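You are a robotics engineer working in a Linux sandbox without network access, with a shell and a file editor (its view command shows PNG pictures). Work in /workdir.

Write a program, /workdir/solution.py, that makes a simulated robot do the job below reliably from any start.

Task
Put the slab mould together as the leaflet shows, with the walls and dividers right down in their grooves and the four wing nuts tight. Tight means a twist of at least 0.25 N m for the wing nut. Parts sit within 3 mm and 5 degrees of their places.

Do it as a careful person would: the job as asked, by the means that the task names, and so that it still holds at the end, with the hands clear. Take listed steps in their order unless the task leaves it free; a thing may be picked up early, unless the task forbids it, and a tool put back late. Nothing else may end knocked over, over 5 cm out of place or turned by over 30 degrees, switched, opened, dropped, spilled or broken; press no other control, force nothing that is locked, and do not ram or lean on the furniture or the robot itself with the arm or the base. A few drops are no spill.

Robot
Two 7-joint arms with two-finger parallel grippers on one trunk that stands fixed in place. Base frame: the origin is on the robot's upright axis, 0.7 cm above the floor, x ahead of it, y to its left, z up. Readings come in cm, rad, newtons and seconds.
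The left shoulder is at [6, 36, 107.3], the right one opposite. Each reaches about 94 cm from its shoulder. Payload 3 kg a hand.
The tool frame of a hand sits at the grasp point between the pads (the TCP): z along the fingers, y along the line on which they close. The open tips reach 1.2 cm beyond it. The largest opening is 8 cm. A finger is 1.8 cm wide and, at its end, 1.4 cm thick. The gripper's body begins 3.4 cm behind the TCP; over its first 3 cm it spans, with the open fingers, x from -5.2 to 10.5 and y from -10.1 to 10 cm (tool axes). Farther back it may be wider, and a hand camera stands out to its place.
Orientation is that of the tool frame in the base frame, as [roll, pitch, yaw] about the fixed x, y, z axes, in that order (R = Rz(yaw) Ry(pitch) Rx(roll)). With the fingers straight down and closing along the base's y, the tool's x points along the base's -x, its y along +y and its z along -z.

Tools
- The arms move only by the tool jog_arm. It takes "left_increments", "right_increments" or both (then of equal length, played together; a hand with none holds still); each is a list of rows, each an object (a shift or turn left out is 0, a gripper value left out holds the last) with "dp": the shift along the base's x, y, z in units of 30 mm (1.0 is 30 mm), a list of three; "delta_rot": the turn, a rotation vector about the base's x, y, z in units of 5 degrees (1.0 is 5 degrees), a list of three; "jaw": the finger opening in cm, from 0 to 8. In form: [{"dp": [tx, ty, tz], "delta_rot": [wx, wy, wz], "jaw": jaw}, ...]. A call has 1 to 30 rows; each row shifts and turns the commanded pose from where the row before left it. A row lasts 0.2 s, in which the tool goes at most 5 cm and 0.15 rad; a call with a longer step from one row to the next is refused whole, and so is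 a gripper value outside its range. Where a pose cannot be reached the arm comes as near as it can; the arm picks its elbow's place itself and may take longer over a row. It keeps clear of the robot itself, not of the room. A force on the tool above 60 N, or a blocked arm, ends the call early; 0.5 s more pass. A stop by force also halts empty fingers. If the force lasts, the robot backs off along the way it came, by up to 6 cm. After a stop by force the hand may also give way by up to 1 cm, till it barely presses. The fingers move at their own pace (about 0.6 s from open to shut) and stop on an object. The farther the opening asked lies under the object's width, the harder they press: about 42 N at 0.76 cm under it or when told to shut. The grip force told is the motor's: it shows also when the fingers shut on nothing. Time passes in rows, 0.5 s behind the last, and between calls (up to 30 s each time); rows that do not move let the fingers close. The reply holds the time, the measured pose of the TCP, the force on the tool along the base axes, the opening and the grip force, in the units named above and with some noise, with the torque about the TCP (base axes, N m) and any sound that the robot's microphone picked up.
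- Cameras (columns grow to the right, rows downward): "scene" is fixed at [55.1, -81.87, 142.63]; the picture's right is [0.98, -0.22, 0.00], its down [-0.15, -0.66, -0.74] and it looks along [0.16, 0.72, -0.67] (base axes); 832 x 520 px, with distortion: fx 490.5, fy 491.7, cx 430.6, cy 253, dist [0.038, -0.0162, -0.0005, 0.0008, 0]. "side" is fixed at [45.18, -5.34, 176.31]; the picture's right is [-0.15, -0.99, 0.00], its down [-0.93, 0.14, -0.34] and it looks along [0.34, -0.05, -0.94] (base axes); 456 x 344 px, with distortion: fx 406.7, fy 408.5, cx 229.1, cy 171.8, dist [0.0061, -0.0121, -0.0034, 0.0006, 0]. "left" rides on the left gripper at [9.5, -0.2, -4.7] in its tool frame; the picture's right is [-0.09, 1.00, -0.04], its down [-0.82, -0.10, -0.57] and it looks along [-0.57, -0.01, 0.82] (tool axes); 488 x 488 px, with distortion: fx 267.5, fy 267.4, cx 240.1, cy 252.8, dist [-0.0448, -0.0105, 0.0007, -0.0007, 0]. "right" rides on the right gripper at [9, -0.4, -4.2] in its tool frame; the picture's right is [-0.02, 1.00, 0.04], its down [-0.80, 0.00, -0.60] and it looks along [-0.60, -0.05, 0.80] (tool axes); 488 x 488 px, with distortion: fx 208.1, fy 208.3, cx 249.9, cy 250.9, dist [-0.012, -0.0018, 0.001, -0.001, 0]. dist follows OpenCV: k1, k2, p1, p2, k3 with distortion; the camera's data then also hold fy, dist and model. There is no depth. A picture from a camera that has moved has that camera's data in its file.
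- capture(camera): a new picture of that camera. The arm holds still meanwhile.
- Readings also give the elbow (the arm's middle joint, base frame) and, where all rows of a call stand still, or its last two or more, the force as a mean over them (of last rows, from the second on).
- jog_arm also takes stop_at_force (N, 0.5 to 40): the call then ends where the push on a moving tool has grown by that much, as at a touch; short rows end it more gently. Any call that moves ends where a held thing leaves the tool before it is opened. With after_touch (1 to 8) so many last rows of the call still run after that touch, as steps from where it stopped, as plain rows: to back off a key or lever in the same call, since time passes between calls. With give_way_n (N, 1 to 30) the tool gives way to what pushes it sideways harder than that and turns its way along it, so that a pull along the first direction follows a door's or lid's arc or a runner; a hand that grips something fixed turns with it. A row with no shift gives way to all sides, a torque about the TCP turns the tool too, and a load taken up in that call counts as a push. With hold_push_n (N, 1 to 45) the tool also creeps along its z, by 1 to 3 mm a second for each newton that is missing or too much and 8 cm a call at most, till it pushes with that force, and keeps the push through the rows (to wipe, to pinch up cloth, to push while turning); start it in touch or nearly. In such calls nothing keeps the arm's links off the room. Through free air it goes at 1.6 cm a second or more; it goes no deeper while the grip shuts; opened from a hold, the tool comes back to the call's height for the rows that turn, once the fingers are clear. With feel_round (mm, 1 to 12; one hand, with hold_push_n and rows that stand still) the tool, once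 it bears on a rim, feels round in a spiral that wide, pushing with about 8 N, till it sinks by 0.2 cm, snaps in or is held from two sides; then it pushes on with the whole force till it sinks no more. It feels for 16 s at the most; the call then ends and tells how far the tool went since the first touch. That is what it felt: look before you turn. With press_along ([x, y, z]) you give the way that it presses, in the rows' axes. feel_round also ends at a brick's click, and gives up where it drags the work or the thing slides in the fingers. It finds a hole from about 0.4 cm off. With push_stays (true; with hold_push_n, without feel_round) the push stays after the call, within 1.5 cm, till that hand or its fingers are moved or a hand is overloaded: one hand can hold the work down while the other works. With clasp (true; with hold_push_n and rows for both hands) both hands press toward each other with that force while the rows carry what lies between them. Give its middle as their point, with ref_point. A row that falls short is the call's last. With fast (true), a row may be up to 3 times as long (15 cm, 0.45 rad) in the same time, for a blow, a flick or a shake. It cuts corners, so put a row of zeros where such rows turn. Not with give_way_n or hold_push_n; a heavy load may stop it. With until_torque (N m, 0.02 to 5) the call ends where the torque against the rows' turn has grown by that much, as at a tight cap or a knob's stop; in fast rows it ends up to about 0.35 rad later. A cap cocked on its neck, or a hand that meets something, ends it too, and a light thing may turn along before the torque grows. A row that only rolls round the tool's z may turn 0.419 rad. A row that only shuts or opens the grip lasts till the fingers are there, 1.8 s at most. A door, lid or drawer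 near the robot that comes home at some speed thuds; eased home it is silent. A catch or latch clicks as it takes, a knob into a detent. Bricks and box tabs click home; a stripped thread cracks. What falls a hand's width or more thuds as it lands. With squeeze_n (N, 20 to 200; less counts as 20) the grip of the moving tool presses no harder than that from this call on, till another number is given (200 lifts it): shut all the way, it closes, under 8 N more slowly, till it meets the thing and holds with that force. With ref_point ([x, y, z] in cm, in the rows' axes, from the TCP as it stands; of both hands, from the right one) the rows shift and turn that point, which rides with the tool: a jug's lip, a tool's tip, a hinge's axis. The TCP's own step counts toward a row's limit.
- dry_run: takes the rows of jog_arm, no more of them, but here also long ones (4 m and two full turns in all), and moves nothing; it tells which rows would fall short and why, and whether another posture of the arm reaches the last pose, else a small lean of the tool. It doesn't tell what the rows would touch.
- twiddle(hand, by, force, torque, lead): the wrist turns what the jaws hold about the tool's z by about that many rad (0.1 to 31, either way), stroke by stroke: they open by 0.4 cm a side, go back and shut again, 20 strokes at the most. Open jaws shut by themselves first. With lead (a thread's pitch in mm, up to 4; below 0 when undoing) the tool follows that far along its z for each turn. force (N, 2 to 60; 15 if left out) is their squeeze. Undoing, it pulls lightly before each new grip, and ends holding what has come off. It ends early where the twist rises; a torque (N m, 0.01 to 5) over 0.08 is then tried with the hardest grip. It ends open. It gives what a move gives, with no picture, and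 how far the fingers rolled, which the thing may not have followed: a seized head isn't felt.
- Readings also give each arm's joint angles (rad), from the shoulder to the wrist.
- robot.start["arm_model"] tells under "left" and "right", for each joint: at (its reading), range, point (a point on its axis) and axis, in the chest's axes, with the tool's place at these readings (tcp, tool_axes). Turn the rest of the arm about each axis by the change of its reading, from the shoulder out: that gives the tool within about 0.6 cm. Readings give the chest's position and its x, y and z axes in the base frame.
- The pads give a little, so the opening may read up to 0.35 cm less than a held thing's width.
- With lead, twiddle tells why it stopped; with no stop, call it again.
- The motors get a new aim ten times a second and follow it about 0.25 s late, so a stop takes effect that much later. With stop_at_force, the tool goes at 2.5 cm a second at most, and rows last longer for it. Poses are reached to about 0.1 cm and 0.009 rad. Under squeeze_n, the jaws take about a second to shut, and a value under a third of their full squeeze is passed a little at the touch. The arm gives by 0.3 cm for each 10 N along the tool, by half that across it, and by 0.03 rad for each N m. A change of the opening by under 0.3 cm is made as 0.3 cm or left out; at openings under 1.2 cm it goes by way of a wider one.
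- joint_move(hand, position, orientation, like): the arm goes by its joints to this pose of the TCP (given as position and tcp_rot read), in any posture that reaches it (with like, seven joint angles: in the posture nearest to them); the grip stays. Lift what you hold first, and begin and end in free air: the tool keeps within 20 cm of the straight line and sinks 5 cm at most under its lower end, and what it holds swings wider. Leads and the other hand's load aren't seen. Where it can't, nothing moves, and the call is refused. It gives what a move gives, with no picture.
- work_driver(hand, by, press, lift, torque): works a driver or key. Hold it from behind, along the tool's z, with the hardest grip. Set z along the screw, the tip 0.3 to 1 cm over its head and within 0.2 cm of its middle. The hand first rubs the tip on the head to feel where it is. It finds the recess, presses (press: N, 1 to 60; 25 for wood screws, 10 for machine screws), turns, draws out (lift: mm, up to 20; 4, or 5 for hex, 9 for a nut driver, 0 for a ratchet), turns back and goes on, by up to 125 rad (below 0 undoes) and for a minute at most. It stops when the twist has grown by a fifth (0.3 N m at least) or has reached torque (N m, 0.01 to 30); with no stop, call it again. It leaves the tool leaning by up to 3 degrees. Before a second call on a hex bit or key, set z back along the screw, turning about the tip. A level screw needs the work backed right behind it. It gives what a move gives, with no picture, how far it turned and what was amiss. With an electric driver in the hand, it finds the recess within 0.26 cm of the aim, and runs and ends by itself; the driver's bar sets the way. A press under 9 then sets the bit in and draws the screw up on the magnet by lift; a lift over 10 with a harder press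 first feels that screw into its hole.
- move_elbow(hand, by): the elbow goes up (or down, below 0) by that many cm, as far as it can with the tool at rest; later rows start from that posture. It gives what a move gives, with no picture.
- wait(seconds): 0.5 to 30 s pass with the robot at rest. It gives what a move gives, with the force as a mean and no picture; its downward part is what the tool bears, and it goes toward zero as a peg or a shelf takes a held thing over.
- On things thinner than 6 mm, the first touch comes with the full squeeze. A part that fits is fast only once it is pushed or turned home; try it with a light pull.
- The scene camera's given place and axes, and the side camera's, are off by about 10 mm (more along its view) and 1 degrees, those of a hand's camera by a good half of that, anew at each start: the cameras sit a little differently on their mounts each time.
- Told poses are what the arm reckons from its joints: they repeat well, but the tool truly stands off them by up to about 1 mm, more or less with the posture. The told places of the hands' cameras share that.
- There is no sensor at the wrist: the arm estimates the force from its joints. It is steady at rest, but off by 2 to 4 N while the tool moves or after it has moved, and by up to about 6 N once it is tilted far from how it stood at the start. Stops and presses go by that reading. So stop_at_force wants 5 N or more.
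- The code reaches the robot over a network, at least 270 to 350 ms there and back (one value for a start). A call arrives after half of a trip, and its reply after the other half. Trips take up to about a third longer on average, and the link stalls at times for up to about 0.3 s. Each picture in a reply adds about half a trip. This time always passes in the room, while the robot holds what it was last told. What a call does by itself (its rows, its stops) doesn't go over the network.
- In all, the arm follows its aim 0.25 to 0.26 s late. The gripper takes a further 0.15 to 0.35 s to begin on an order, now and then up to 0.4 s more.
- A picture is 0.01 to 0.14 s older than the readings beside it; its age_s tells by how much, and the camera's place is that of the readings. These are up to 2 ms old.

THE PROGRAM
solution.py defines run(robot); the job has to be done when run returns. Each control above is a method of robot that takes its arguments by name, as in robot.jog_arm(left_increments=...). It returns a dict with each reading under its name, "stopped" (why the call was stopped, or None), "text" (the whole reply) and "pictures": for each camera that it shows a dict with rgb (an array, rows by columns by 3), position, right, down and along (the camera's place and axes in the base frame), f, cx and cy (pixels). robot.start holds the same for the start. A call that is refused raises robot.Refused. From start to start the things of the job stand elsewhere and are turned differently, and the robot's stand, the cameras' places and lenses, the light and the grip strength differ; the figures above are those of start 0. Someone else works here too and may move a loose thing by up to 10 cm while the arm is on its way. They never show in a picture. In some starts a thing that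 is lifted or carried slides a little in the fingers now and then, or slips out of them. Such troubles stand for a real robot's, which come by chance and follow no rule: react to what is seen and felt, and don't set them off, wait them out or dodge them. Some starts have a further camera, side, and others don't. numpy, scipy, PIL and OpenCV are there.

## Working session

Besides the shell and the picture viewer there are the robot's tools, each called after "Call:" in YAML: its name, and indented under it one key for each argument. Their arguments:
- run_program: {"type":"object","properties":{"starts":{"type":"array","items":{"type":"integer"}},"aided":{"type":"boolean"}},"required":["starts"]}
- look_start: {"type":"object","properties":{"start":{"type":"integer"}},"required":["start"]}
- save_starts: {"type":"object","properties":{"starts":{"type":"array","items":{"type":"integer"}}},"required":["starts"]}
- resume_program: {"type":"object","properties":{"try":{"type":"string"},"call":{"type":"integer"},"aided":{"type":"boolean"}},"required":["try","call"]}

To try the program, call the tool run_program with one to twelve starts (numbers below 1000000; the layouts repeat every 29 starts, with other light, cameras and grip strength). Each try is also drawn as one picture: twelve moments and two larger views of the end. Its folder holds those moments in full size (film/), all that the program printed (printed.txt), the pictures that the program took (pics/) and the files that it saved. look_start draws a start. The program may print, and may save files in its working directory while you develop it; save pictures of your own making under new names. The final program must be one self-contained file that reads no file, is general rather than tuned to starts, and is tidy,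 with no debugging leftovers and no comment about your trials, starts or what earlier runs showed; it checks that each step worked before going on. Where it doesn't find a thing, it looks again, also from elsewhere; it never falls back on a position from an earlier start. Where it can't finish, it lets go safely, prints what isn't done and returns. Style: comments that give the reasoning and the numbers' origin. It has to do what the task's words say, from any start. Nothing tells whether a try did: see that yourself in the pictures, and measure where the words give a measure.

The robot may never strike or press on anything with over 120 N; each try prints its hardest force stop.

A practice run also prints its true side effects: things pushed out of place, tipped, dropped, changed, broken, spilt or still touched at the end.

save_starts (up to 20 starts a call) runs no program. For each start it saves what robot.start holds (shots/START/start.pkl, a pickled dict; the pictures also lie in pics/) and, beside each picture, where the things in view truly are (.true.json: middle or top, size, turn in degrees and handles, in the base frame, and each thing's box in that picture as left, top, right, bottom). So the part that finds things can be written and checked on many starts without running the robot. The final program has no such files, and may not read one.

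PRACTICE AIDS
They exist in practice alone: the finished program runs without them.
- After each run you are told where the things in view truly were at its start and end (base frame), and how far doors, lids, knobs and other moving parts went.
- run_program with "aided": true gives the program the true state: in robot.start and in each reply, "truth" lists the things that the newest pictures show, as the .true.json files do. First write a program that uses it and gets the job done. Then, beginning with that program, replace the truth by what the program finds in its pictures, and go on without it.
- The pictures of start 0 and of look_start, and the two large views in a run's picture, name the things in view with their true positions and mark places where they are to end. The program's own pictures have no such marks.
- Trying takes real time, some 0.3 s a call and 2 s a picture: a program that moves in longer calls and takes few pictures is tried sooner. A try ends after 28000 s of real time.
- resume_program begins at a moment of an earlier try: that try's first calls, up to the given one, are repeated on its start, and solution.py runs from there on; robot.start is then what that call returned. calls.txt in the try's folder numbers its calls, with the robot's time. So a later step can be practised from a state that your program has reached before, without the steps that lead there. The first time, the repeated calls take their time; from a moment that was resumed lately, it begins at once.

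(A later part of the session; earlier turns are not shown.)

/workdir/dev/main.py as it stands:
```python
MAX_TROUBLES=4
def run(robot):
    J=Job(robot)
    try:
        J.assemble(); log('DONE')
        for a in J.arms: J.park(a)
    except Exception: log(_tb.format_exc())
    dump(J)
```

```bash
cd /workdir && ls -la . src dev runs && cat build.sh && cat src/a_geom.py src/b1_shapes.py
```

```text
.:
total 132
drwxr-xr-x  8 agent agent  4096 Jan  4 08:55 .
drwxr-xr-x 22 root  root   4096 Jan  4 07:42 ..
-rwxr-xr-x  1 agent agent   169 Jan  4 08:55 build.sh
drwxr-xr-x  2 agent agent  4096 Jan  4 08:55 dev
drwxr-xr-x  2 agent agent  4096 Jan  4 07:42 pics
drwxr-xr-x 22 agent agent  4096 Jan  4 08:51 runs
drwxr-xr-x 42 agent agent  4096 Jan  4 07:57 shots
-rw-r--r--  1 agent agent 94444 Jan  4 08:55 solution.py
drwxr-xr-x  2 agent agent  4096 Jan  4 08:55 src
drwxr-xr-x  3 agent agent  4096 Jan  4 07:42 start0

dev:
total 10696
drwxr-xr-x 2 agent agent    4096 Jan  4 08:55 .
drwxr-xr-x 8 agent agent    4096 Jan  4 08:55 ..
-rw-r--r-- 1 agent agent    1514 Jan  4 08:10 cal0.py
-rw-r--r-- 1 agent agent    1614 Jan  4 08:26 collect1.py
-rw-r--r-- 1 agent agent     411 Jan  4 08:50 collect2.py
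-rw-r--r-- 1 agent agent    1675 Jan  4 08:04 e1.py
-rw-r--r-- 1 agent agent    1636 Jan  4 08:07 e2.py
-rw-r--r-- 1 agent agent    1569 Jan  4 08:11 e3.py
-rw-r--r-- 1 agent agent    1159 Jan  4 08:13 e4.py
-rw-r--r-- 1 agent agent    1165 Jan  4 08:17 e5.py
-rw-r--r-- 1 agent agent     465 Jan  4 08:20 e6.py
-rw-r--r-- 1 agent agent    1259 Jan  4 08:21 e7.py
-rw-r--r-- 1 agent agent    1244 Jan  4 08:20 geo.py
-rw-r--r-- 1 agent agent  546882 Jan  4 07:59 lay.png
-rw-r--r-- 1 agent agent    1866 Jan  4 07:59 lay.py
-rw-r--r-- 1 agent agent    2008 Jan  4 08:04 lib0.py
-rw-r--r-- 1 agent agent 3358180 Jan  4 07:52 m0.png
-rw-r--r-- 1 agent agent 3378096 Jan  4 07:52 m1.png
-rw-r--r-- 1 agent agent 3333771 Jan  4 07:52 m2.png
-rw-r--r-- 1 agent agent     182 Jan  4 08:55 main.py
-rw-r--r-- 1 agent agent     653 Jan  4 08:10 meas1.py
-rw-r--r-- 1 agent agent     771 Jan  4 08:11 meas2.py
-rw-r--r-- 1 agent agent     531 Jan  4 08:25 meas3.py
-rw-r--r-- 1 agent agent     641 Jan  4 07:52 mont.py
-rw-r--r-- 1 agent agent     533 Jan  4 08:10 mount0.pkl
-rw-r--r-- 1 agent agent    2214 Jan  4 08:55 off.py
-rw-r--r-- 1 agent agent   81515 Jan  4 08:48 v.png
-rw-r--r-- 1 agent agent  146322 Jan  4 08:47 v2.png
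-rw-r--r-- 1 agent agent    1053 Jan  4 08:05 view.py
-rw-r--r-- 1 agent agent    3156 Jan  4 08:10 vis0.py
-rw-r--r-- 1 agent agent    1472 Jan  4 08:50 wrap.py

runs:
total 88
drwxr-xr-x 22 agent agent 4096 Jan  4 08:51 .
drwxr-xr-x  8 agent agent 4096 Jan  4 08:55 ..
drwxr-xr-x  4 agent agent 4096 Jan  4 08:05 003_start0
drwxr-xr-x  4 agent agent 4096 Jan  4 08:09 004_start0
drwxr-xr-x  4 agent agent 4096 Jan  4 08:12 005_start0
drwxr-xr-x  4 agent agent 4096 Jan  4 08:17 006_start0
drwxr-xr-x  4 agent agent 4096 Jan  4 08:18 007_start0
drwxr-xr-x  4 agent agent 4096 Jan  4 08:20 008_start0
drwxr-xr-x  4 agent agent 4096 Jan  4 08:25 009_start0
drwxr-xr-x  4 agent agent 4096 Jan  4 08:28 010_start0
drwxr-xr-x  4 agent agent 4096 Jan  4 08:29 010_start1
drwxr-xr-x  4 agent agent 4096 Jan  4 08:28 010_start10
drwxr-xr-x  4 agent agent 4096 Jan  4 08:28 010_start12
drwxr-xr-x  4 agent agent 4096 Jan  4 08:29 010_start13
drwxr-xr-x  4 agent agent 4096 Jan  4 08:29 010_start14
drwxr-xr-x  4 agent agent 4096 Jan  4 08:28 010_start16
drwxr-xr-x  4 agent agent 4096 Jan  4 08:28 010_start25
drwxr-xr-x  4 agent agent 4096 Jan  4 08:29 010_start3
drwxr-xr-x  4 agent agent 4096 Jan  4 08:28 010_start4
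drwxr-xr-x  4 agent agent 4096 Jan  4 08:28 010_start6
drwxr-xr-x  4 agent agent 4096 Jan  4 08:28 010_start7
drwxr-xr-x  4 agent agent 4096 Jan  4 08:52 011_start16

src:
total 112
drwxr-xr-x 2 agent agent  4096 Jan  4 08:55 .
drwxr-xr-x 8 agent agent  4096 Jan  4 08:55 ..
-rw-r--r-- 1 agent agent  2581 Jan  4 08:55 a_geom.py
-rw-r--r-- 1 agent agent  8039 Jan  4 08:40 b1_shapes.py
-rw-r--r-- 1 agent agent 11384 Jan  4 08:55 b2_view.py
-rw-r--r-- 1 agent agent 18095 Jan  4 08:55 b3_search.py
-rw-r--r-- 1 agent agent  8931 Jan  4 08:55 c_arm.py
-rw-r--r-- 1 agent agent 11209 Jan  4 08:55 d_scene.py
-rw-r--r-- 1 agent agent 10704 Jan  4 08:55 e_handling.py
-rw-r--r-- 1 agent agent 21847 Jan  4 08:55 f_job.py
#!/bin/bash
cd /workdir; cat src/[a-f]*.py dev/wrap.py ${1:-dev/main.py} > solution.py; python3 -c "import solution"; python3 -m pyflakes solution.py 2>/dev/null | head
"""Assemble the slab mould in the leaflet's order, using the two hand cameras.

Lengths are in cm and angles in degrees unless a name or comment says otherwise.
A pose is a 4 x 4 matrix in the robot's base frame.
"""
import collections
import copy
import functools
import itertools

import cv2
import numpy as np
from scipy import ndimage
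from scipy.spatial import ConvexHull
from scipy.spatial.transform import Rotation

X, Y, Z = np.eye(3)


class Trouble(Exception):
    """A step did not go as planned; the caller looks again and retries."""


# --------------------------------------------------------------------------
# Poses
# --------------------------------------------------------------------------

def unit(v):
    v = np.asarray(v, float)
    return v / (np.linalg.norm(v, axis=-1, keepdims=True) + 1e-12)


def turn(rotvec):
    """Rotation matrix of a rotation vector given in degrees."""
    return cv2.Rodrigues(np.radians(np.asarray(rotvec, float)))[0]


def rotvec_of(rotation):
    return np.degrees(Rotation.from_matrix(rotation).as_rotvec())


def pose(at=(0, 0, 0), rotation=None):
    result = np.eye(4)
    result[:3, 3] = at
    if rotation is not None:
        result[:3, :3] = rotation
    return result


def inverse(p):
    return pose(-p[:3, :3].T @ p[:3, 3], p[:3, :3].T)


def apply(p, points):
    return np.asarray(points, float) @ p[:3, :3].T + p[:3, 3]


def shifted(p, by):
    return pose(p[:3, 3] + by, p[:3, :3])


def nudged(p, step):
    """The pose after a shift step[:3] and a turn step[3:6] in its own axes."""
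    return p @ pose(step[:3], turn(step[3:6]))


def heading(v):
    return float(np.degrees(np.arctan2(v[1], v[0])))


def angle_between(a, b):
    return float(np.degrees(np.arccos(np.clip(unit(a) @ unit(b), -1, 1))))


def swing(a, b):
    """Rotation vector of the shortest turn from direction a to direction b."""
    return unit(np.cross(a, b)) * angle_between(a, b)


def wrapped(angle, about=0.0):
    return (angle - about + 180) % 360 - 180 + about


def apart(a, b):
    """Distance and angle between two poses."""
    return (float(np.linalg.norm(a[:3, 3] - b[:3, 3])),
            float(np.linalg.norm(rotvec_of(a[:3, :3] @ b[:3, :3].T))))


def between(a, b, share):
    return pose(a[:3, 3] + share * (b[:3, 3] - a[:3, 3]),
                turn(share * rotvec_of(b[:3, :3] @ a[:3, :3].T)) @ a[:3, :3])


def hand_pose(at, yaw=0.0, lean=0.0):
    """Fingers down, the camera facing `yaw`; `lean` swings the tips that way."""
    return pose(at, turn(yaw * Z) @ turn(-lean * Y) @ np.diag([-1.0, 1.0, -1.0]))




# --------------------------------------------------------------------------
# Shapes of the kit and of the gripper
# --------------------------------------------------------------------------

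class Shape:
    """A union of convex solids, with sample points along its outer edges."""

    def __init__(self, solids, scale=1.0, spacing=0.5, above=-np.inf):
        self.solids = [np.unique(np.array(corners, float), axis=0) for corners in solids]
        hulls = [np.unique(ConvexHull(corners).equations.round(6), axis=0) for corners in self.solids]
        self.planes = np.concatenate(hulls)
        self.firsts = np.cumsum([0] + [len(planes) for planes in hulls[:-1]])
        points, normals = [], []
        for corners, planes in zip(self.solids, hulls):
            touching = abs(corners @ planes[:, :3].T + planes[:, 3]) < 1e-3
            for pair in itertools.combinations(range(len(planes)), 2):
                ends = corners[touching[:, pair].all(1)]
                if len(ends) == 2:
                    count = int(np.linalg.norm(ends[1] - ends[0]) / spacing) + 1
                    points += list(ends[0] + np.outer((np.arange(count) + 0.5) / count, ends[1] - ends[0]))
                    normals += [planes[pair, :3]] * count
        points, normals = np.array(points), np.array(normals)
        # Where another solid continues one of the two faces there is no edge.
        free = np.all([self.outside(points + np.array(mix) @ normals) > 0
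                       for mix in ((0.02, 0.02), (0.02, -0.01), (-0.01, 0.02))], axis=0)
        free &= points[:, 2] > above
        self.points, self.normals = points[free], normals[free]
        self.tangents = unit(np.cross(self.normals[:, 0], self.normals[:, 1]))
        # A blunt edge shows only where it is part of the outline.
        self.sharp = (self.normals[:, 0] * self.normals[:, 1]).sum(1) < 0.3
        self.scale = 1.0
        self.resize(scale)

    def resize(self, factor):
        self.scale *= factor
        self.points = self.points * factor
        self.planes[:, 3] *= factor
        self.solids = [corners * factor for corners in self.solids]
        self.corners = np.concatenate(self.solids)
        self.low, self.high = self.corners.min(0), self.corners.max(0)
        self.size = self.high - self.low

    def outside(self, points):
        """How far points lie outside (a lower bound; below 0 inside)."""
        heights = points @ self.planes[:, :3].T + self.planes[:, 3]
        return np.maximum.reduceat(heights, self.firsts, axis=1).min(1)

    def hides(self, eye, points, margin):
        """Which lines of sight from the eye to the points pass through the shape."""
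        rays = (points - eye).T + 1e-9
        a, b = (self.low - margin - eye)[:, None] / rays, (self.high + margin - eye)[:, None] / rays
        hidden = np.minimum(a, b).max(0, initial=0) < np.maximum(a, b).min(0, initial=1)
        if hidden.any():   # only lines through the bounding box need the full test
            rate = rays.T[hidden] @ self.planes[:, :3].T + 1e-12
            crossing = (margin - self.planes[:, :3] @ eye - self.planes[:, 3]) / rate
            enters = np.maximum.reduceat(np.where(rate < 0, crossing, 0), self.firsts, axis=1).clip(0, None)
            leaves = np.minimum.reduceat(np.where(rate > 0, crossing, 1), self.firsts, axis=1).clip(None, 1)
            hidden[hidden] = (enters < leaves).any(1)
        return hidden


class Body:
    """A shape of some kind at a pose."""

    def __init__(self, kind, shape, at):
        self.kind, self.shape, self.pose = kind, shape, at

    def at(self, other_pose):
        return Body(self.kind, self.shape, other_pose)

    @property
    def centre(self):
        return self.pose[:3, 3]

    @property
    def points(self):
        return apply(self.pose, self.shape.points)

    @property
    def corners(self):
        return apply(self.pose, self.shape.corners)

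    def outside(self, points):
        return self.shape.outside(apply(inverse(self.pose), points))

    def hides(self, eye, points, margin):
        back = inverse(self.pose)
        return self.shape.hides(apply(back, eye), apply(back, points), margin)

    def gap(self, others, enough=1.0):
        """The smallest distance to other bodies, counted up to `enough`."""
        least = enough
        for other in others:
            for a, b in ((self, other), (other, self)):
                points = apply(inverse(a.pose) @ b.pose, b.shape.points)
                near = ((points > a.shape.low - enough) & (points < a.shape.high + enough)).all(1)
                if near.any():
                    least = min(least, a.shape.outside(points[near]).min())
        return least


def box(*spans):
    """Corners of a box; each span is (low, high), or a length about zero."""
    return list(itertools.product(*[s if np.ndim(s) else (-s / 2, s / 2) for s in spans]))


def rod(x, y, diameter, heights, sides=12):
    return [(x + diameter / 2 * np.cos(a), y + diameter / 2 * np.sin(a), z)
            for a in np.arange(sides) * 2 * np.pi / sides for z in heights]


def combed(size, at, width, y=None, z=None):
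    """The three blocks that two cuts of this width at x = -at and +at leave."""
    spans = ((-size[0] / 2, -at - width / 2), 2 * at - width, (at + width / 2, size[0] / 2))
    return [box(span, y or size[1], z or size[2]) for span in spans]


# The kit's proportions, for a base 29.6 long. Kits differ in size by some
# percent, all parts alike, so the scale is measured on the base. The base's
# origin is the middle of its white floor, a part's origin is its own middle.
SIZES = {"base": (29.6, 23.2, 2.25), "long wall": (26.9, 1.2, 5.6), "short wall": (16.2, 1.2, 5.6),
         "white divider": (22.2, 0.4, 4.9), "blue divider": (15.16, 0.4, 4.9),
         "clamp bar": (23.4, 2.2, 1.3), "wing nut": (3.6, 1.5, 2.1)}
FLOOR = box(21.04, 15.06, (0, 0)) + box(21.1, 15.12, (-0.6, -0.03))
GROOVE_DEPTH = 0.6
STUDS = [(x, y) for x in (-11.25, 11.25) for y in (-10.25, 10.25)]
STUD_TOP = 7.25
WING = ((0.55, -0.85), (1.8, -0.15), (1.8, 0.65), (1.45, 1.05), (1.0, 1.05), (0.55, -0.15))
SOLIDS = {
    "floor": [FLOOR],
    "base": [box(29.5, 23.1, (-2.25, -GROOVE_DEPTH)), FLOOR]
    + [box(29.5, (8.92 * s, 11.55 * s), (-GROOVE_DEPTH, -0.04)) for s in (-1, 1)]
    + [box((13.54 * s, 14.75 * s), 17.84, (-GROOVE_DEPTH, -0.04)) for s in (-1, 1)]
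    + [rod(x, y, 0.6, (0, STUD_TOP), 8) for x, y in STUDS],
    # A wall's grooves are on its +y face.
    "long wall": [box(26.9, (-0.6, 0.1), 5.6)] + combed(SIZES["long wall"], 11.25, 1.35, y=(0.1, 0.6)),
    "short wall": [box(16.2, (-0.6, 0.1), 5.6)] + combed(SIZES["short wall"], 2.617, 0.52, y=(0.1, 0.6)),
    # White dividers are slotted from above, blue ones from below.
    "white divider": [box(22.2, 0.4, (-2.45, 0))] + combed(SIZES["white divider"], 3.617, 0.5, z=(0, 2.45)),
    "blue divider": [box(15.16, 0.4, (0, 2.45))] + combed(SIZES["blue divider"], 2.617, 0.5, z=(-2.45, 0)),
    "clamp bar": [box(*SIZES["clamp bar"])],
    "wing nut": [rod(0, 0, 1.5, (-1.05, -0.15))]
    + [[(s * x, y, z) for x, z in WING for y in (-0.2, 0.2)] for s in (-1, 1)],
}


@functools.lru_cache(maxsize=None)
def finger_shape(opening):
    """Both fingers in the tool frame: pads 1.8 x 1.4, thickening toward the body."""
    inner = opening / 2
    return Shape([[(x, s * (inner + y), z) for x in (-wide, wide) for y, z in outline] for s in (-1, 1)
                  for wide, outline in ((0.9, ((0, 1.2), (1.4, 1.2), (1.45, -0.6), (0, -0.6))),
                                        (1.05, ((0, -0.6), (1.5, -0.6), (2.6, -2.3), (2.6, -3.4), (0, -3.4))))],
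                 spacing=0.3)


PALM = Shape([box(4.2, 20.4, (-10, -3.4)), box((-5.2, -2), 3.2, (-8.4, -4.4))])
WRIST = Shape([box((2, 11), 3.2, (-9, -4.6)), rod(0, 0, 11, (-28, -10), 8)], spacing=1.0)


def gripper(tool, opening):
    """Fingers, palm, and the wrist with its camera, as bodies."""
    return [Body("hand", shape, tool) for shape in (finger_shape(round(opening, 1)), PALM, WRIST)]
```

```bash
cd /workdir && cat src/b2_view.py src/b3_search.py
```

```text
# --------------------------------------------------------------------------
# Pictures, and fitting shapes to their edges
# --------------------------------------------------------------------------

class View:
    """One picture of a hand camera, with the camera's pose and the hands in it."""

    def __init__(self, picture, arm, hands):
        self.arm, self.hands = arm, hands
        # Blur mixes light linearly, so edges are only unbiased with the gamma undone.
        self.light = (picture["rgb"].astype(np.float32) / 255) ** 2.2
        u, _, vt = np.linalg.svd(np.column_stack([picture["right"], picture["down"], picture["along"]]))
        self.told = pose(picture["position"], u @ vt)
        self.trim = np.zeros(6)   # the arm's own error in this posture
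        self.focal = np.array([picture["f"], picture.get("fy", picture["f"])])
        self.middle = np.array([picture["cx"], picture["cy"]])
        self.distortion = picture.get("dist", np.zeros(5))
        self.materials = {}

    @property
    def pose(self):
        return nudged(self.told, self.arm.mount + self.trim)

    def project(self, points):
        local = apply(inverse(self.pose), points)
        x, y = (np.clip(local[..., k] / np.maximum(local[..., 2], 1e-3), -1.5, 1.5) for k in (0, 1))
        k1, k2, p1, p2, k3 = self.distortion
        r = np.minimum(x * x + y * y, 2.5)
        radial = 1 + r * (k1 + r * (k2 + r * k3))
        pixels = np.stack([x * radial + 2 * p1 * x * y + p2 * (r + 2 * x * x),
                           y * radial + 2 * p2 * x * y + p1 * (r + 2 * y * y)], -1) * self.focal + self.middle
        return np.where((r < 2.2)[..., None], pixels, -1000.0)

    def framed(self, pixels):
        return ((pixels > 3) & (pixels < np.array(self.light.shape[1::-1]) - 4)).all(-1)

    def sees(self, points, bodies=(), margin=0.1):
        """Which points are in the picture, and behind neither a hand nor a body."""
        eye = self.pose[:3, 3]
        seen = self.framed(self.project(points))
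        for body in self.hands + list(bodies):
            if seen.any():
                seen[seen] = ~body.hides(eye, points[seen], 0.25 if body.kind == "hand" else margin)
        return seen

    def likeness(self, material):
        """A picture of how much each pixel looks like the material, from 0 to 1.

        Colours are log ratios against the base's white floor. Wood and brass have
        red over blue by 0.3 or more, the grey boards by -0.1, blue plastic by -0.6
        or less; the table has green over red by 0.2. Light comes from above, so
        weighing by brightness sets top faces off from side faces.
        """
        if material not in self.materials:
            red, green, blue = np.moveaxis(np.log(self.light / self.arm.white + 0.01) / 2.2, 2, 0)
            bright = np.exp(np.maximum(red, blue)).clip(0, 1.2)
            warm, cold = ramp(red - blue, 0.05, 0.3), ramp(blue - red, 0.3, 0.55)
            tint = np.maximum(abs(red - green), abs(red - blue))
            slope = ndimage.gaussian_gradient_magnitude(green, 1.5) + ndimage.gaussian_gradient_magnitude(tint, 1.5)
            self.materials[material] = np.float32({
                "plain": ramp(slope, 0.05, 0.03) * (1 - warm) * (1 - cold),
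                "pale wood": warm * bright, "dark wood": warm, "blue": cold * bright,
                "white": ramp(tint, 0.2, 0.1) * ramp(bright, 0.45, 1.1),
                "brass": warm * ramp(2 * green - red - blue, -0.02, 0.12),
                "table": ramp(green - red, 0.07, 0.13) * ramp(green - blue, -0.09, -0.04),
                "floor": ramp(np.exp(blue), 0.3, 0.75) - ramp(red - green, 0.1, 0.25)}[material])
        return self.materials[material]

    def edges(self, body, others):
        """The body's visible edge points: their pixels, the edge's normal in the
        picture, and the pixels along that normal per cm that the point moves."""
        shape, eye = body.shape, self.pose[:3, 3]
        facing = np.einsum("nkc,nc->nk", shape.normals, apply(inverse(body.pose), eye) - shape.points) > 0
        shown = np.flatnonzero(facing.any(1) & (shape.sharp | ~facing.all(1)))
        lifted = apply(body.pose, shape.points[shown] + 0.02 * shape.normals[shown].sum(1))
        shown = shown[self.sees(lifted, [b for b in others if b is not body]) & ~body.hides(eye, lifted, 0)]
        points = apply(body.pose, shape.points[shown])
        pixels = self.project(points)
        slopes = (self.project(points[:, None] + 0.01 * np.eye(3)) - pixels[:, None]) / 0.01
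        along = np.einsum("nc,ncp->np", shape.tangents[shown] @ body.pose[:3, :3].T, slopes)
        across = unit(along[:, ::-1] * (1, -1))
        # An edge that points at the camera has no length in the picture.
        keep = np.linalg.norm(along, axis=1) > 0.25 * np.linalg.norm(slopes, axis=(1, 2))
        return points[keep], pixels[keep], across[keep], np.einsum("ncp,np->nc", slopes, across)[keep]

    def contrast(self, pixels, across, reach, dark=0.02):
        """Relative change of colour per pixel, in half-pixel steps across each edge.
        Edges between colours dimmer than `dark` count for little."""
        steps = np.arange(-2 * reach - 2, 2 * reach + 3) / 2
        line = pixels[:, None] + steps[:, None] * across[:, None]
        colours = sum(sample(self.light, line + k * across[:, None, ::-1] * (1, -1)) for k in (-1, 0, 1)) / 3
        level = ndimage.uniform_filter1d(colours.mean(2), 25, axis=1, mode="reflect") + dark
        change = ndimage.gaussian_filter1d(colours, 1.2, axis=1, order=1, mode="nearest")
        # Wood grain and shadows change brightness only, so a change of hue counts double.
        brightening = unit(colours) * (change * unit(colours)).sum(2, keepdims=True)
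        return (np.linalg.norm(2 * change - brightening, axis=2) / level)[:, 2:-2]

    def offsets(self, pixels, across, reach, dark=0.02):
        """Pixels from each predicted edge to the likeliest real one, and a weight."""
        contrast = self.contrast(pixels, across, reach, dark)
        before, here, after = contrast[:, :-2], contrast[:, 1:-1], contrast[:, 2:]
        steps = np.arange(1 - 2 * reach, 2 * reach) / 2
        merit = np.where((here >= before) & (here > after), here * np.exp(-(steps / reach) ** 2), 0)
        best = (np.arange(len(pixels)), merit.argmax(1))
        peak = (before - after)[best] / np.minimum((before - 2 * here + after)[best], -1e-6) / 4
        return steps[best[1]] + peak.clip(-0.25, 0.25), edginess(merit[best])


def sample(image, pixels):
    pixels = pixels.astype(np.float32)
    return cv2.remap(image, pixels[..., 0], pixels[..., 1], cv2.INTER_LINEAR, borderMode=cv2.BORDER_REPLICATE)


def ramp(values, zero, one):
    return np.clip((values - zero) / (one - zero), 0, 1)


def edginess(contrast):
    """0 for grain and noise (under about 0.1 a pixel), toward 1 for a clear edge."""
    return contrast ** 2 / (contrast ** 2 + 0.2 ** 2)


def leverage(frame, points, gradients):
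    """Pixels that edge points move per cm and per degree of a frame's own motion."""
    pulls = gradients @ frame[:3, :3]
    return np.hstack([pulls, np.radians(np.cross(apply(inverse(frame), points), pulls))])


def hunt(body, views, others, spread):
    """Coarse search: try random steps of the given spread, keep what lies best on edges."""
    spread, random = np.array(spread, float), np.random.default_rng(0)
    for share in (1.0, 0.3):
        levers, profiles, reach = [], [], 40
        for view in views:
            points, pixels, across, gradients = view.edges(body, others)
            if len(points):
                levers.append(leverage(body.pose, points, gradients))
                profiles.append(edginess(view.contrast(pixels, across, reach)))
        if not levers:
            return
        levers, profiles = np.concatenate(levers), np.concatenate(profiles)
        steps = np.zeros((1, 6))
        for width, blur in ((1.0, 3.0), (0.4, 2.0), (0.15, 1.0), (0.06, 0.5)):
            smooth = ndimage.gaussian_filter1d(profiles, blur, axis=1)
            smooth[:, [0, -1]] = 0
            # Changing only some axes at a time keeps what is already right.
            jumps = random.normal(size=(1200, 6)) * spread * share * width * (random.random((1200, 6)) < 0.6)
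            steps = np.vstack([steps, steps[random.integers(len(steps), size=1200)] + jumps])
            columns = np.rint(2 * (steps @ levers.T + reach)).astype(int).clip(0, 4 * reach)
            merit = smooth[np.arange(len(levers)), columns].mean(1)
            steps = steps[np.argsort(-merit)[:20]]
        body.pose = nudged(body.pose, steps[0])


def refine(spreads, views, others, mount=None, trim=None, reaches=(4, 3, 2, 2), dark=0.02):
    """Least-squares fit of edges. `spreads` gives each free body the doubt about its
    pose (6 numbers, a 7th for its scale); `mount` and `trim` free the cameras too."""
    spreads = dict(spreads)
    bodies = list(spreads)
    if mount is not None:
        spreads.update({view.arm: mount for view in views})
    if trim is not None:
        spreads.update({view: trim for view in views})
    ends = np.cumsum([len(spread) for spread in spreads.values()])
    columns = {key: slice(end - len(spreads[key]), end) for key, end in zip(spreads, ends)}
    doubt = np.concatenate(list(spreads.values()))
    moved = np.zeros(len(doubt))
    for reach in reaches:
        blocks = []
        for view, body in itertools.product(views, bodies):
            points, pixels, across, gradients = view.edges(body, list(others) + bodies)
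            if len(points):
                rows = np.zeros((len(points), len(doubt)))
                growth = ((points - body.centre) * gradients).sum(1)
                rows[:, columns[body]] = np.c_[leverage(body.pose, points, gradients), growth][:, :len(spreads[body])]
                for key in (view, view.arm):
                    if key in columns:
                        rows[:, columns[key]] = -leverage(view.pose, points, gradients)
                blocks.append((rows * doubt, *view.offsets(pixels, across, reach, dark)))
        if not blocks:
            return
        rows, offsets, strength = map(np.concatenate, zip(*blocks))
        step = np.zeros(len(doubt))
        for _ in range(6):
            # Neighbouring points share their errors, so each counts as good to 1 px only.
            weight = strength / (1 + ((offsets - rows @ step) / (reach / 5)) ** 2)
            step = np.linalg.solve((rows.T * weight) @ rows + np.eye(len(doubt)), (rows.T * weight) @ offsets - moved)
        moved += step
        for key, span in columns.items():
            change = (step * doubt)[span]
            if isinstance(key, Body):
                key.pose = nudged(key.pose, change)
                if len(change) > 6:
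                    key.shape.resize(1 + change[6])
            elif isinstance(key, View):
                key.trim += change
            else:
                key.mount += change


def edge_share(body, views, others):
    """The share of the body's visible edges that the pictures confirm."""
    found = []
    for view in views:
        _, pixels, across, _ = view.edges(body, others)
        if len(pixels):
            offsets, strength = view.offsets(pixels, across, 3)
            found += list((abs(offsets) < 1.0) & (strength > 0.2))
    return sum(found) / (len(found) + 5)


# --------------------------------------------------------------------------
# Finding things
# --------------------------------------------------------------------------

BOARD = 1.3   # the boards on which the parts are laid out raise them by this much
ARM_ERROR = (0.02, 0.02, 0.02, 0.05, 0.05, 0.05)   # of a told pose, between nearby postures
MATERIALS = {"long wall": "pale wood", "short wall": "pale wood", "white divider": "white",
             "blue divider": "blue", "clamp bar": "dark wood", "wing nut": "brass"}


class Grid:
    """A level raster onto which pictures are laid. Only what lies at the raster's
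    height falls on the same cells in every picture."""

    def __init__(self, middle, half, cell):
        self.cell = cell
        self.axes = [np.arange(m - h, m + h, cell) for m, h in zip(middle, np.broadcast_to(half, 2))]

    def points(self, height):
        return np.stack(np.broadcast_arrays(self.axes[0][:, None], self.axes[1], height), -1)

    def layers(self, views, material, height, bodies=(), steep=0.5):
        """Each view's likeness on the raster; NaN where it is hidden or seen too flat."""
        points = self.points(height)
        skip = max(1, round(0.75 / self.cell))
        sparse = points[skip // 2::skip, skip // 2::skip]
        layers = [np.full(points.shape[:2], np.nan, np.float32)]
        for view in views:
            seen = unit(view.pose[:3, 3] - sparse)[..., 2] > steep
            seen[seen] = view.sees(sparse[seen], bodies, 0.3)
            seen = np.pad(seen, (0, 1)).repeat(skip, 0).repeat(skip, 1)[:len(points), :points.shape[1]]
            if seen.any():
                window = ndimage.find_objects(seen.astype(int))[0]
                layer = layers[0].copy()
                layer[window] = sample(view.likeness(material), view.project(points[window]))
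                layers.append(np.where(seen, layer, np.nan))
        return np.array(layers)

    def agreed(self, layers, share, least=2):
        """The value that all but this share of the views reach; 0 where too few look."""
        count = np.isfinite(layers).sum(0)
        rank = np.rint(share * (count - 1)).astype(int).clip(0)
        return np.where(count >= least, np.take_along_axis(np.sort(layers, axis=0), rank[None], 0)[0], 0)

    def rectangles(self, image, length, width, flank, step=2):
        """Places where a rectangle stands out from all four flanks, best first,
        as (merit, x, y, yaw)."""
        rows, columns = np.nonzero(image > 0.2)
        if len(rows) * self.cell ** 2 < 0.3 * length * width:
            return []
        middle = np.array([rows.min() + rows.max(), columns.min() + columns.max()]) / 2
        half = int(np.hypot(np.ptp(rows), np.ptp(columns)) / 2 + 4 / self.cell)
        long, wide, band = (2 * int(size / self.cell / 2) + 1 for size in (length, 0.9 * width, flank))
        found = []
        for yaw in range(0, 180, step):
            spin = turn(yaw * Z)[:2, :2]
            to_image = np.c_[spin, middle - spin @ (half, half)]
            turned = cv2.warpAffine(np.float32(image), to_image[::-1], (2 * half, 2 * half),
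                                    flags=cv2.WARP_INVERSE_MAP | cv2.INTER_LINEAR)
            merit = cv2.blur(turned, (long, wide))
            for axis, size, kernel, weight in ((0, width, (long, band), 0.6), (1, length, (band, wide), 0.4)):
                outer, away = cv2.blur(turned, kernel), round((size + flank) / 2 / self.cell) + 1
                merit -= weight * np.maximum(np.roll(outer, away, axis), np.roll(outer, -away, axis))
            for row, column in np.argwhere((merit > 0.12) & (merit == cv2.dilate(merit, np.ones((wide + 4, long))))):
                at = to_image @ (column, row, 1) * self.cell + (self.axes[0][0], self.axes[1][0])
                found.append((float(merit[row, column]), *at, yaw))
        best = []
        for place in sorted(found, reverse=True):
            if len(best) < 5 and all(np.hypot(place[1] - b[1], place[2] - b[2]) > 1.2 for b in best):
                best.append(place)
        return best

    def lookup(self, image, points):
        index = [np.rint((points[..., k] - axis[0]) / self.cell).astype(int).clip(0, len(axis) - 1)
                 for k, axis in enumerate(self.axes)]
        return image[tuple(index)]


def colour_share(body, views, others, unseen=0.0):
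    """How well the body's upper faces show its material, in the worst stretch of its length."""
    upward = (body.shape.normals @ body.pose[2, :3]).max(1) > 0.6
    inset = (body.shape.points - 0.15 * body.shape.normals.sum(1))[upward]
    points = apply(body.pose, inset) + 0.1 * Z
    stretches = int(body.shape.size[0] / 4) + 1
    stretch = ((inset[:, 0] / body.shape.size[0] + 0.5) * stretches).astype(int)
    hits, counts = np.zeros((2, stretches))
    for view in views:
        seen = view.sees(points, [b for b in others if b is not body], 0) & (unit(view.pose[:3, 3] - points)[:, 2] > 0.4)
        if seen.any():
            likeness = sample(view.likeness(MATERIALS[body.kind]), view.project(points[seen])[None])[0]
            hits += np.bincount(stretch[seen], likeness > 0.25, stretches)
            counts += np.bincount(stretch[seen], minlength=stretches)
    return (hits / counts.clip(1))[counts > 6].min() if (counts > 6).mean() > 0.4 else unseen


def find_floor(views, heights):
    """The base's white floor, roughly: a bright rectangle in a frame of red wood."""
    grid, found = Grid((75, 0), (35, 55), 0.75), []
    for height in heights:
        image = grid.agreed(grid.layers(views, "floor", height, steep=0.35), 0.5, least=1)
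        found += [(*place, height) for place in grid.rectangles(image, 20.7, 14.8, 2.5, step=5)[:1]]
    merit, x, y, yaw, height = max(found, default=(0,) * 5)
    return pose((x, y, height), turn(yaw * Z)) if merit > 0.7 else None


def find_mould(mould, views, others):
    """The mould's rough pose after it was moved: where its rim and walls fall on wood
    and a band around it does not."""
    grid = Grid(mould.centre[:2], 35, 0.5)
    wood = grid.agreed(grid.layers(views, "dark wood", mould.centre[2], others, steep=0.25) - 0.5, 0.3, least=1)
    spots = Grid((0, 0), (17, 14), 0.7).points(0).reshape(-1, 3)
    beyond = (abs(spots[:, :2]) - mould.shape.high[:2]).max(1)
    spots, weights = spots[abs(beyond) < 2], -np.sign(beyond[abs(beyond) < 2])
    shifts = Grid((0, 0), 13, 0.5).points(0).reshape(-1, 3)
    found = []
    for spin in range(-30, 31, 3):
        turned = nudged(mould.pose, (0, 0, 0, 0, 0, spin))
        merits = grid.lookup(wood, apply(turned, spots) + shifts[:, None]) @ weights
        found.append((merits.max(), shifted(turned, shifts[merits.argmax()])))
    return max(found, key=lambda f: f[0])[1]


def calibrate(views, rough):
    """Fit one camera's mount, and the floor's place and size, to the floor's outline.

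    The mounts sit up to 1.5 cm and 1 degree off their told places, far more than
    the grooves forgive. The base lies flat, so its tilt is not left free.
    """
    floor = Body("floor", Shape(SOLIDS["floor"], 0.98, above=-0.05), rough)
    free, mount = {floor: (2, 2, 2, 0, 0, 5, 0.04)}, (0.5, 0.5, 0.8, 0.5, 0.5, 0.5)
    refine(free, views, [], mount, reaches=(40, 25, 15, 8, 5), dark=1.0)
    refine(free, views, [], mount, ARM_ERROR, reaches=(3, 2, 2))
    if edge_share(floor, views, []) < 0.85:
        raise Trouble("the pictures of the base do not agree")
    patch = apply(floor.pose, Grid((0, 0), (8, 5), 1.0).points(0).reshape(-1, 3))
    views[0].arm.white = np.median(np.concatenate(
        [sample(view.light, view.project(patch)[None])[0][view.sees(patch)] for view in views]), axis=0)
    for view in views:
        view.materials.clear()
    return floor


def resting(body, shift=0.3, spin=2.0):
    """The spread for a fit in which a body may shift, but turn about the upright only."""
    return (shift, shift, shift, *spin * abs(body.pose[2, :3]))


def look_alikes(body):
    """The poses with the same outline: grooves on the other face, slots the other way up."""
    flips = {"long wall": Z, "short wall": Z, "white divider": X, "blue divider": X}
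    return [body] + ([body.at(body.pose @ pose(rotation=turn(180 * flips[body.kind])))] if body.kind in flips else [])


def cut_darkness(body, views, others):
    """How much darker the pictures are in the body's grooves or slots than beside them."""
    at, beside = {"long wall": (11.25, 1.3), "short wall": (2.617, 0.9),
                  "white divider": (3.617, 0.9), "blue divider": (2.617, 0.9)}[body.kind]
    if "wall" in body.kind:
        spots = [(0.62, z) for z in (-1, 0.5, 2)] + [(0.36, z) for z in (-2.82, 2.82)] * 3
    else:
        way = 1 if body.kind == "white divider" else -1
        spots = [(y, way * z) for y in (-0.22, 0.22) for z in (0.5, 1.2, 1.9)] + [(0, way * 2.47)] * 3
    spots = np.array([(x, y, z) for x in (-at, at) for y, z in spots])
    points = apply(body.pose, (spots[:, None] + np.outer((0, -beside, beside), X)) * body.shape.scale)
    ratios = []
    for view in views:
        seen = view.sees(points.reshape(-1, 3), [body, *others], 0).reshape(-1, 3).all(1)
        if seen.any():
            colours = np.log(sample(view.light, view.project(points[seen])) + 0.01)
            # A slot goes right through and may show something brighter behind it.
            steps = colours[:, 1:] - colours[:, :1]
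            ratios += list((steps.mean(2) if "wall" in body.kind else abs(steps).max(2)).min(1))
    return sum(ratios) / (len(ratios) + 3)


def prism(kind, outline, low, high, spacing=2.0):
    """An upright body over the convex hull of an outline."""
    outline = np.asarray(outline, float)
    corners = [(*corner, z) for corner in outline[ConvexHull(outline).vertices] for z in (low, high)]
    return Body(kind, Shape([corners], spacing=spacing), pose())


class Bench:
    """The table: its height and outline, the room's wall, the leaflet and the boards."""

    def __init__(self, views, base):
        self.height = base.corners[:, 2].min()
        self.middle = np.array([*base.centre[:2], self.height])
        self.grid = Grid((80, 0), (40, 85), 0.5)
        cells, bare = self.grid.points(self.height), self.shows("table", views, 0.8) > 0.5
        labels, _ = ndimage.label(ndimage.binary_opening(bare, iterations=3))
        top = cells[(labels > 0) & (np.bincount(labels.ravel())[labels] > 400)][:, :2]
        if not len(top):
            raise Trouble("the table is not in view")
        hull = ConvexHull(top)
        self.outline = hull.equations
        lengths = np.linalg.norm(np.diff(top[hull.simplices], axis=1)[:, 0], axis=1)
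        self.axes = turn(heading(-self.outline[np.argmax(lengths * (self.outline[:, 0] < -0.9))]) * Z)
        # The table stands in a corner: a wall of the room rises at its left end.
        left = (top @ self.axes[:2, 1]).max()
        self.room = Body("room", Shape([box(400, (left - 1, left + 50), 400)], spacing=500), pose(rotation=self.axes))
        # Supports are modelled a little low, so that what rests on them is clear of them.
        corners = cv2.boxPoints(cv2.minAreaRect(np.float32(top)))
        self.fixtures = [self.room, prism("table", corners, self.height - 3, self.height - 0.4, 500)]
        # The leaflet is the one broad white thing behind the base; it stands about 30 high.
        depth, aside, _ = np.moveaxis((cells - base.centre) @ self.axes, 2, 0)
        behind = (depth > ((base.corners - base.centre) @ self.axes[:, 0]).max()) & (abs(aside) < 30)
        behind &= ~bare & (self.inside(cells) > 0)
        paper = ndimage.binary_dilation(behind & (self.shows("white", views, 0.5) > 0.3), iterations=10, mask=behind)
        labels, count = ndimage.label(ndimage.binary_opening(paper, iterations=3))
        if count:
            foot = cells[labels == np.bincount(labels[labels > 0]).argmax()][:, :2]
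            self.fixtures.append(prism("leaflet", foot, self.height, self.height + 30))

    def shows(self, material, views, share):
        return self.grid.agreed(self.grid.layers(views, material, self.height, steep=0.3), share, least=1)

    def inside(self, points):
        """How far points lie within the table's outline."""
        return -(points[..., :2] @ self.outline[:, :2].T + self.outline[:, 2]).max(-1)

    def boards(self, views, mould):
        """The broad things besides mould and leaflet that cover the table."""
        cells = self.grid.points(self.height + 0.5)
        covered = self.grid.agreed(1 - self.grid.layers(views, "table", self.height + BOARD - 0.3), 0.2) > 0.5
        covered &= self.inside(cells) > 0
        for body in self.fixtures + [mould]:
            covered[covered] = body.outside(cells[covered]) > 0.7
        labels, count = ndimage.label(ndimage.binary_opening(covered, np.ones((9, 9))))
        outlines = [np.float32(cells[labels == k + 1][:, :2]) for k in range(count)]
        return [prism("board", cv2.boxPoints(cv2.minAreaRect(outline)), self.height, self.height + BOARD - 0.4, 0.5)
                for outline in outlines if len(outline) > 800]


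def unexplained(grid, views, material, support, height, others, bench):
    """Where nearly all views show the material at this height over a support,
    within the table and where no known thing stands."""
    layers = grid.layers(views, material, support + height - 0.1, others, steep=0.6)
    if material in ("white", "blue"):   # a divider's top is under two cells wide: allow a cell's error
        layers = layers * 0 + ndimage.maximum_filter(np.nan_to_num(layers), (1, 3, 3))
    image = grid.agreed(layers, 0.15)
    feet = grid.points(support + 0.2)[image > 0.05]
    image[image > 0.05] *= np.all([bench.inside(feet) > 0] + [b.outside(feet) > 0.1 for b in others], axis=0)
    return image


def find_slab(thing, views, others, bench, grid, supports, rolls=(0,)):
    """The best place for a wall, divider or bar that is not among `others`, or None.

    Its upper face is searched at the height it would have on each support, standing
    (roll 0) or lying (roll 90); the edges then confirm and refine what was found.
    """
    places = []
    for support, roll in itertools.product(supports, rolls):
        length, width, height = abs(turn(roll * X) @ thing.shape.size)
        image = unexplained(grid, views, MATERIALS[thing.kind], support, height, others, bench)
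        places += [(merit, pose((x, y, support + height / 2), turn(yaw * Z) @ turn(roll * X)))
                   for merit, x, y, yaw in grid.rectangles(image, length, width, 0.7)]
    best, best_merit = None, 0.0
    for merit, place in sorted(places, key=lambda p: -p[0])[:10]:
        if merit * 0.9 > best_merit:
            body = thing.at(place)
            hunt(body, views, others, resting(body, 0.25, 1.0))
            refine({body: resting(body)}, views, others, reaches=(3, 2, 2))
            edges, colour = edge_share(body, views, others), colour_share(body, views, others)
            if edges > 0.4 and colour > 0.5 and merit * edges * colour > best_merit and body.gap(others) > -0.15:
                best, best_merit = body, merit * edges * colour
    if best and best.kind != "clamp bar":
        best = max(look_alikes(best), key=lambda b: cut_darkness(b, views, others))
        refine({best: resting(best)}, views, others, reaches=(2, 2))
    return best


def find_nut(thing, views, others, bench, grid, supports):
    """The most distinct nut that is not among `others`, or None."""
    spots = []
    for support in supports:
        image = ndimage.gaussian_filter(unexplained(grid, views, "brass", support, 0.9, others, bench), 0.6 / grid.cell)
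        peaks = (image > 0.15) & (image == ndimage.maximum_filter(image, round(3 / grid.cell)))
        spots += zip(image[peaks], grid.points(support + 0.8)[peaks])
    for _, spot in sorted(spots, key=lambda s: -s[0])[:6]:
        nut, merit = fit_nut(thing, spot, views, others)
        if merit > 0.0 and nut.gap(others) > -0.3:
            return nut
    return None


def fit_nut(thing, spot, views, others):
    """The nut near a spot, and how well it fits. Glints make edges on brass unreliable,
    so the pose is the one whose outline sinks best into the brass of all views."""
    around = spot + np.array(box(2.0, 2.0, (0, 0.8)))
    depths = []
    for view in views:
        if unit(view.pose[:3, 3] - spot)[2] > 0.4 and view.sees(around, others).all():
            brass = view.likeness("brass") > 0.5
            pixel = np.linalg.norm(np.diff(view.project(spot + np.outer((0, 1), view.pose[:3, 0])), axis=0))
            depth = ndimage.distance_transform_edt(brass) - ndimage.distance_transform_edt(~brass) + 0.5 - brass
            depths.append((view, np.float32(ndimage.gaussian_filter(depth, 0.7) / pixel), pixel))
    if len(depths) < 2:
        return thing, -1.0
    depths = sorted(depths, key=lambda d: -d[2])[:6]

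    def poses(states):
        """A state is x, y, z, yaw, the tip about the wings' line and the roll about the bore."""
        return Rotation.from_euler("ZXZ", states[:, 3:], degrees=True).as_matrix(), states[:, :3]

    def merits(states):
        rotations, places = poses(states)
        points = np.einsum("sij,pj->spi", rotations, thing.shape.corners) + places[:, None]
        sunk = np.array([sample(depth, view.project(points)) for view, depth, _ in depths])
        return 1 - np.log1p(((0.25 - sunk).clip(0) / 0.2) ** 2).mean((0, 2))

    random, results = np.random.default_rng(0), []
    for tip, roll in ((0, 0), (90, 12)):
        states = np.array([(*spot, yaw, tip, 0) for yaw in range(0, 360, 10)])
        for width in (1, 0.6, 0.4, 0.25, 0.15, 0.1, 0.05):
            jumps = random.normal(size=(600, 6)) * (0.3, 0.3, 0.4, 15, 0, roll) * width
            states = np.vstack([states, states[random.integers(len(states), size=600)] + jumps])
            states = states[np.argsort(-merits(states))[:15]]
        results.append((merits(states[:1])[0], pose(states[0, :3], poses(states[:1])[0][0])))
    merit, place = max(results, key=lambda r: r[0])
    return thing.at(place), merit
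```

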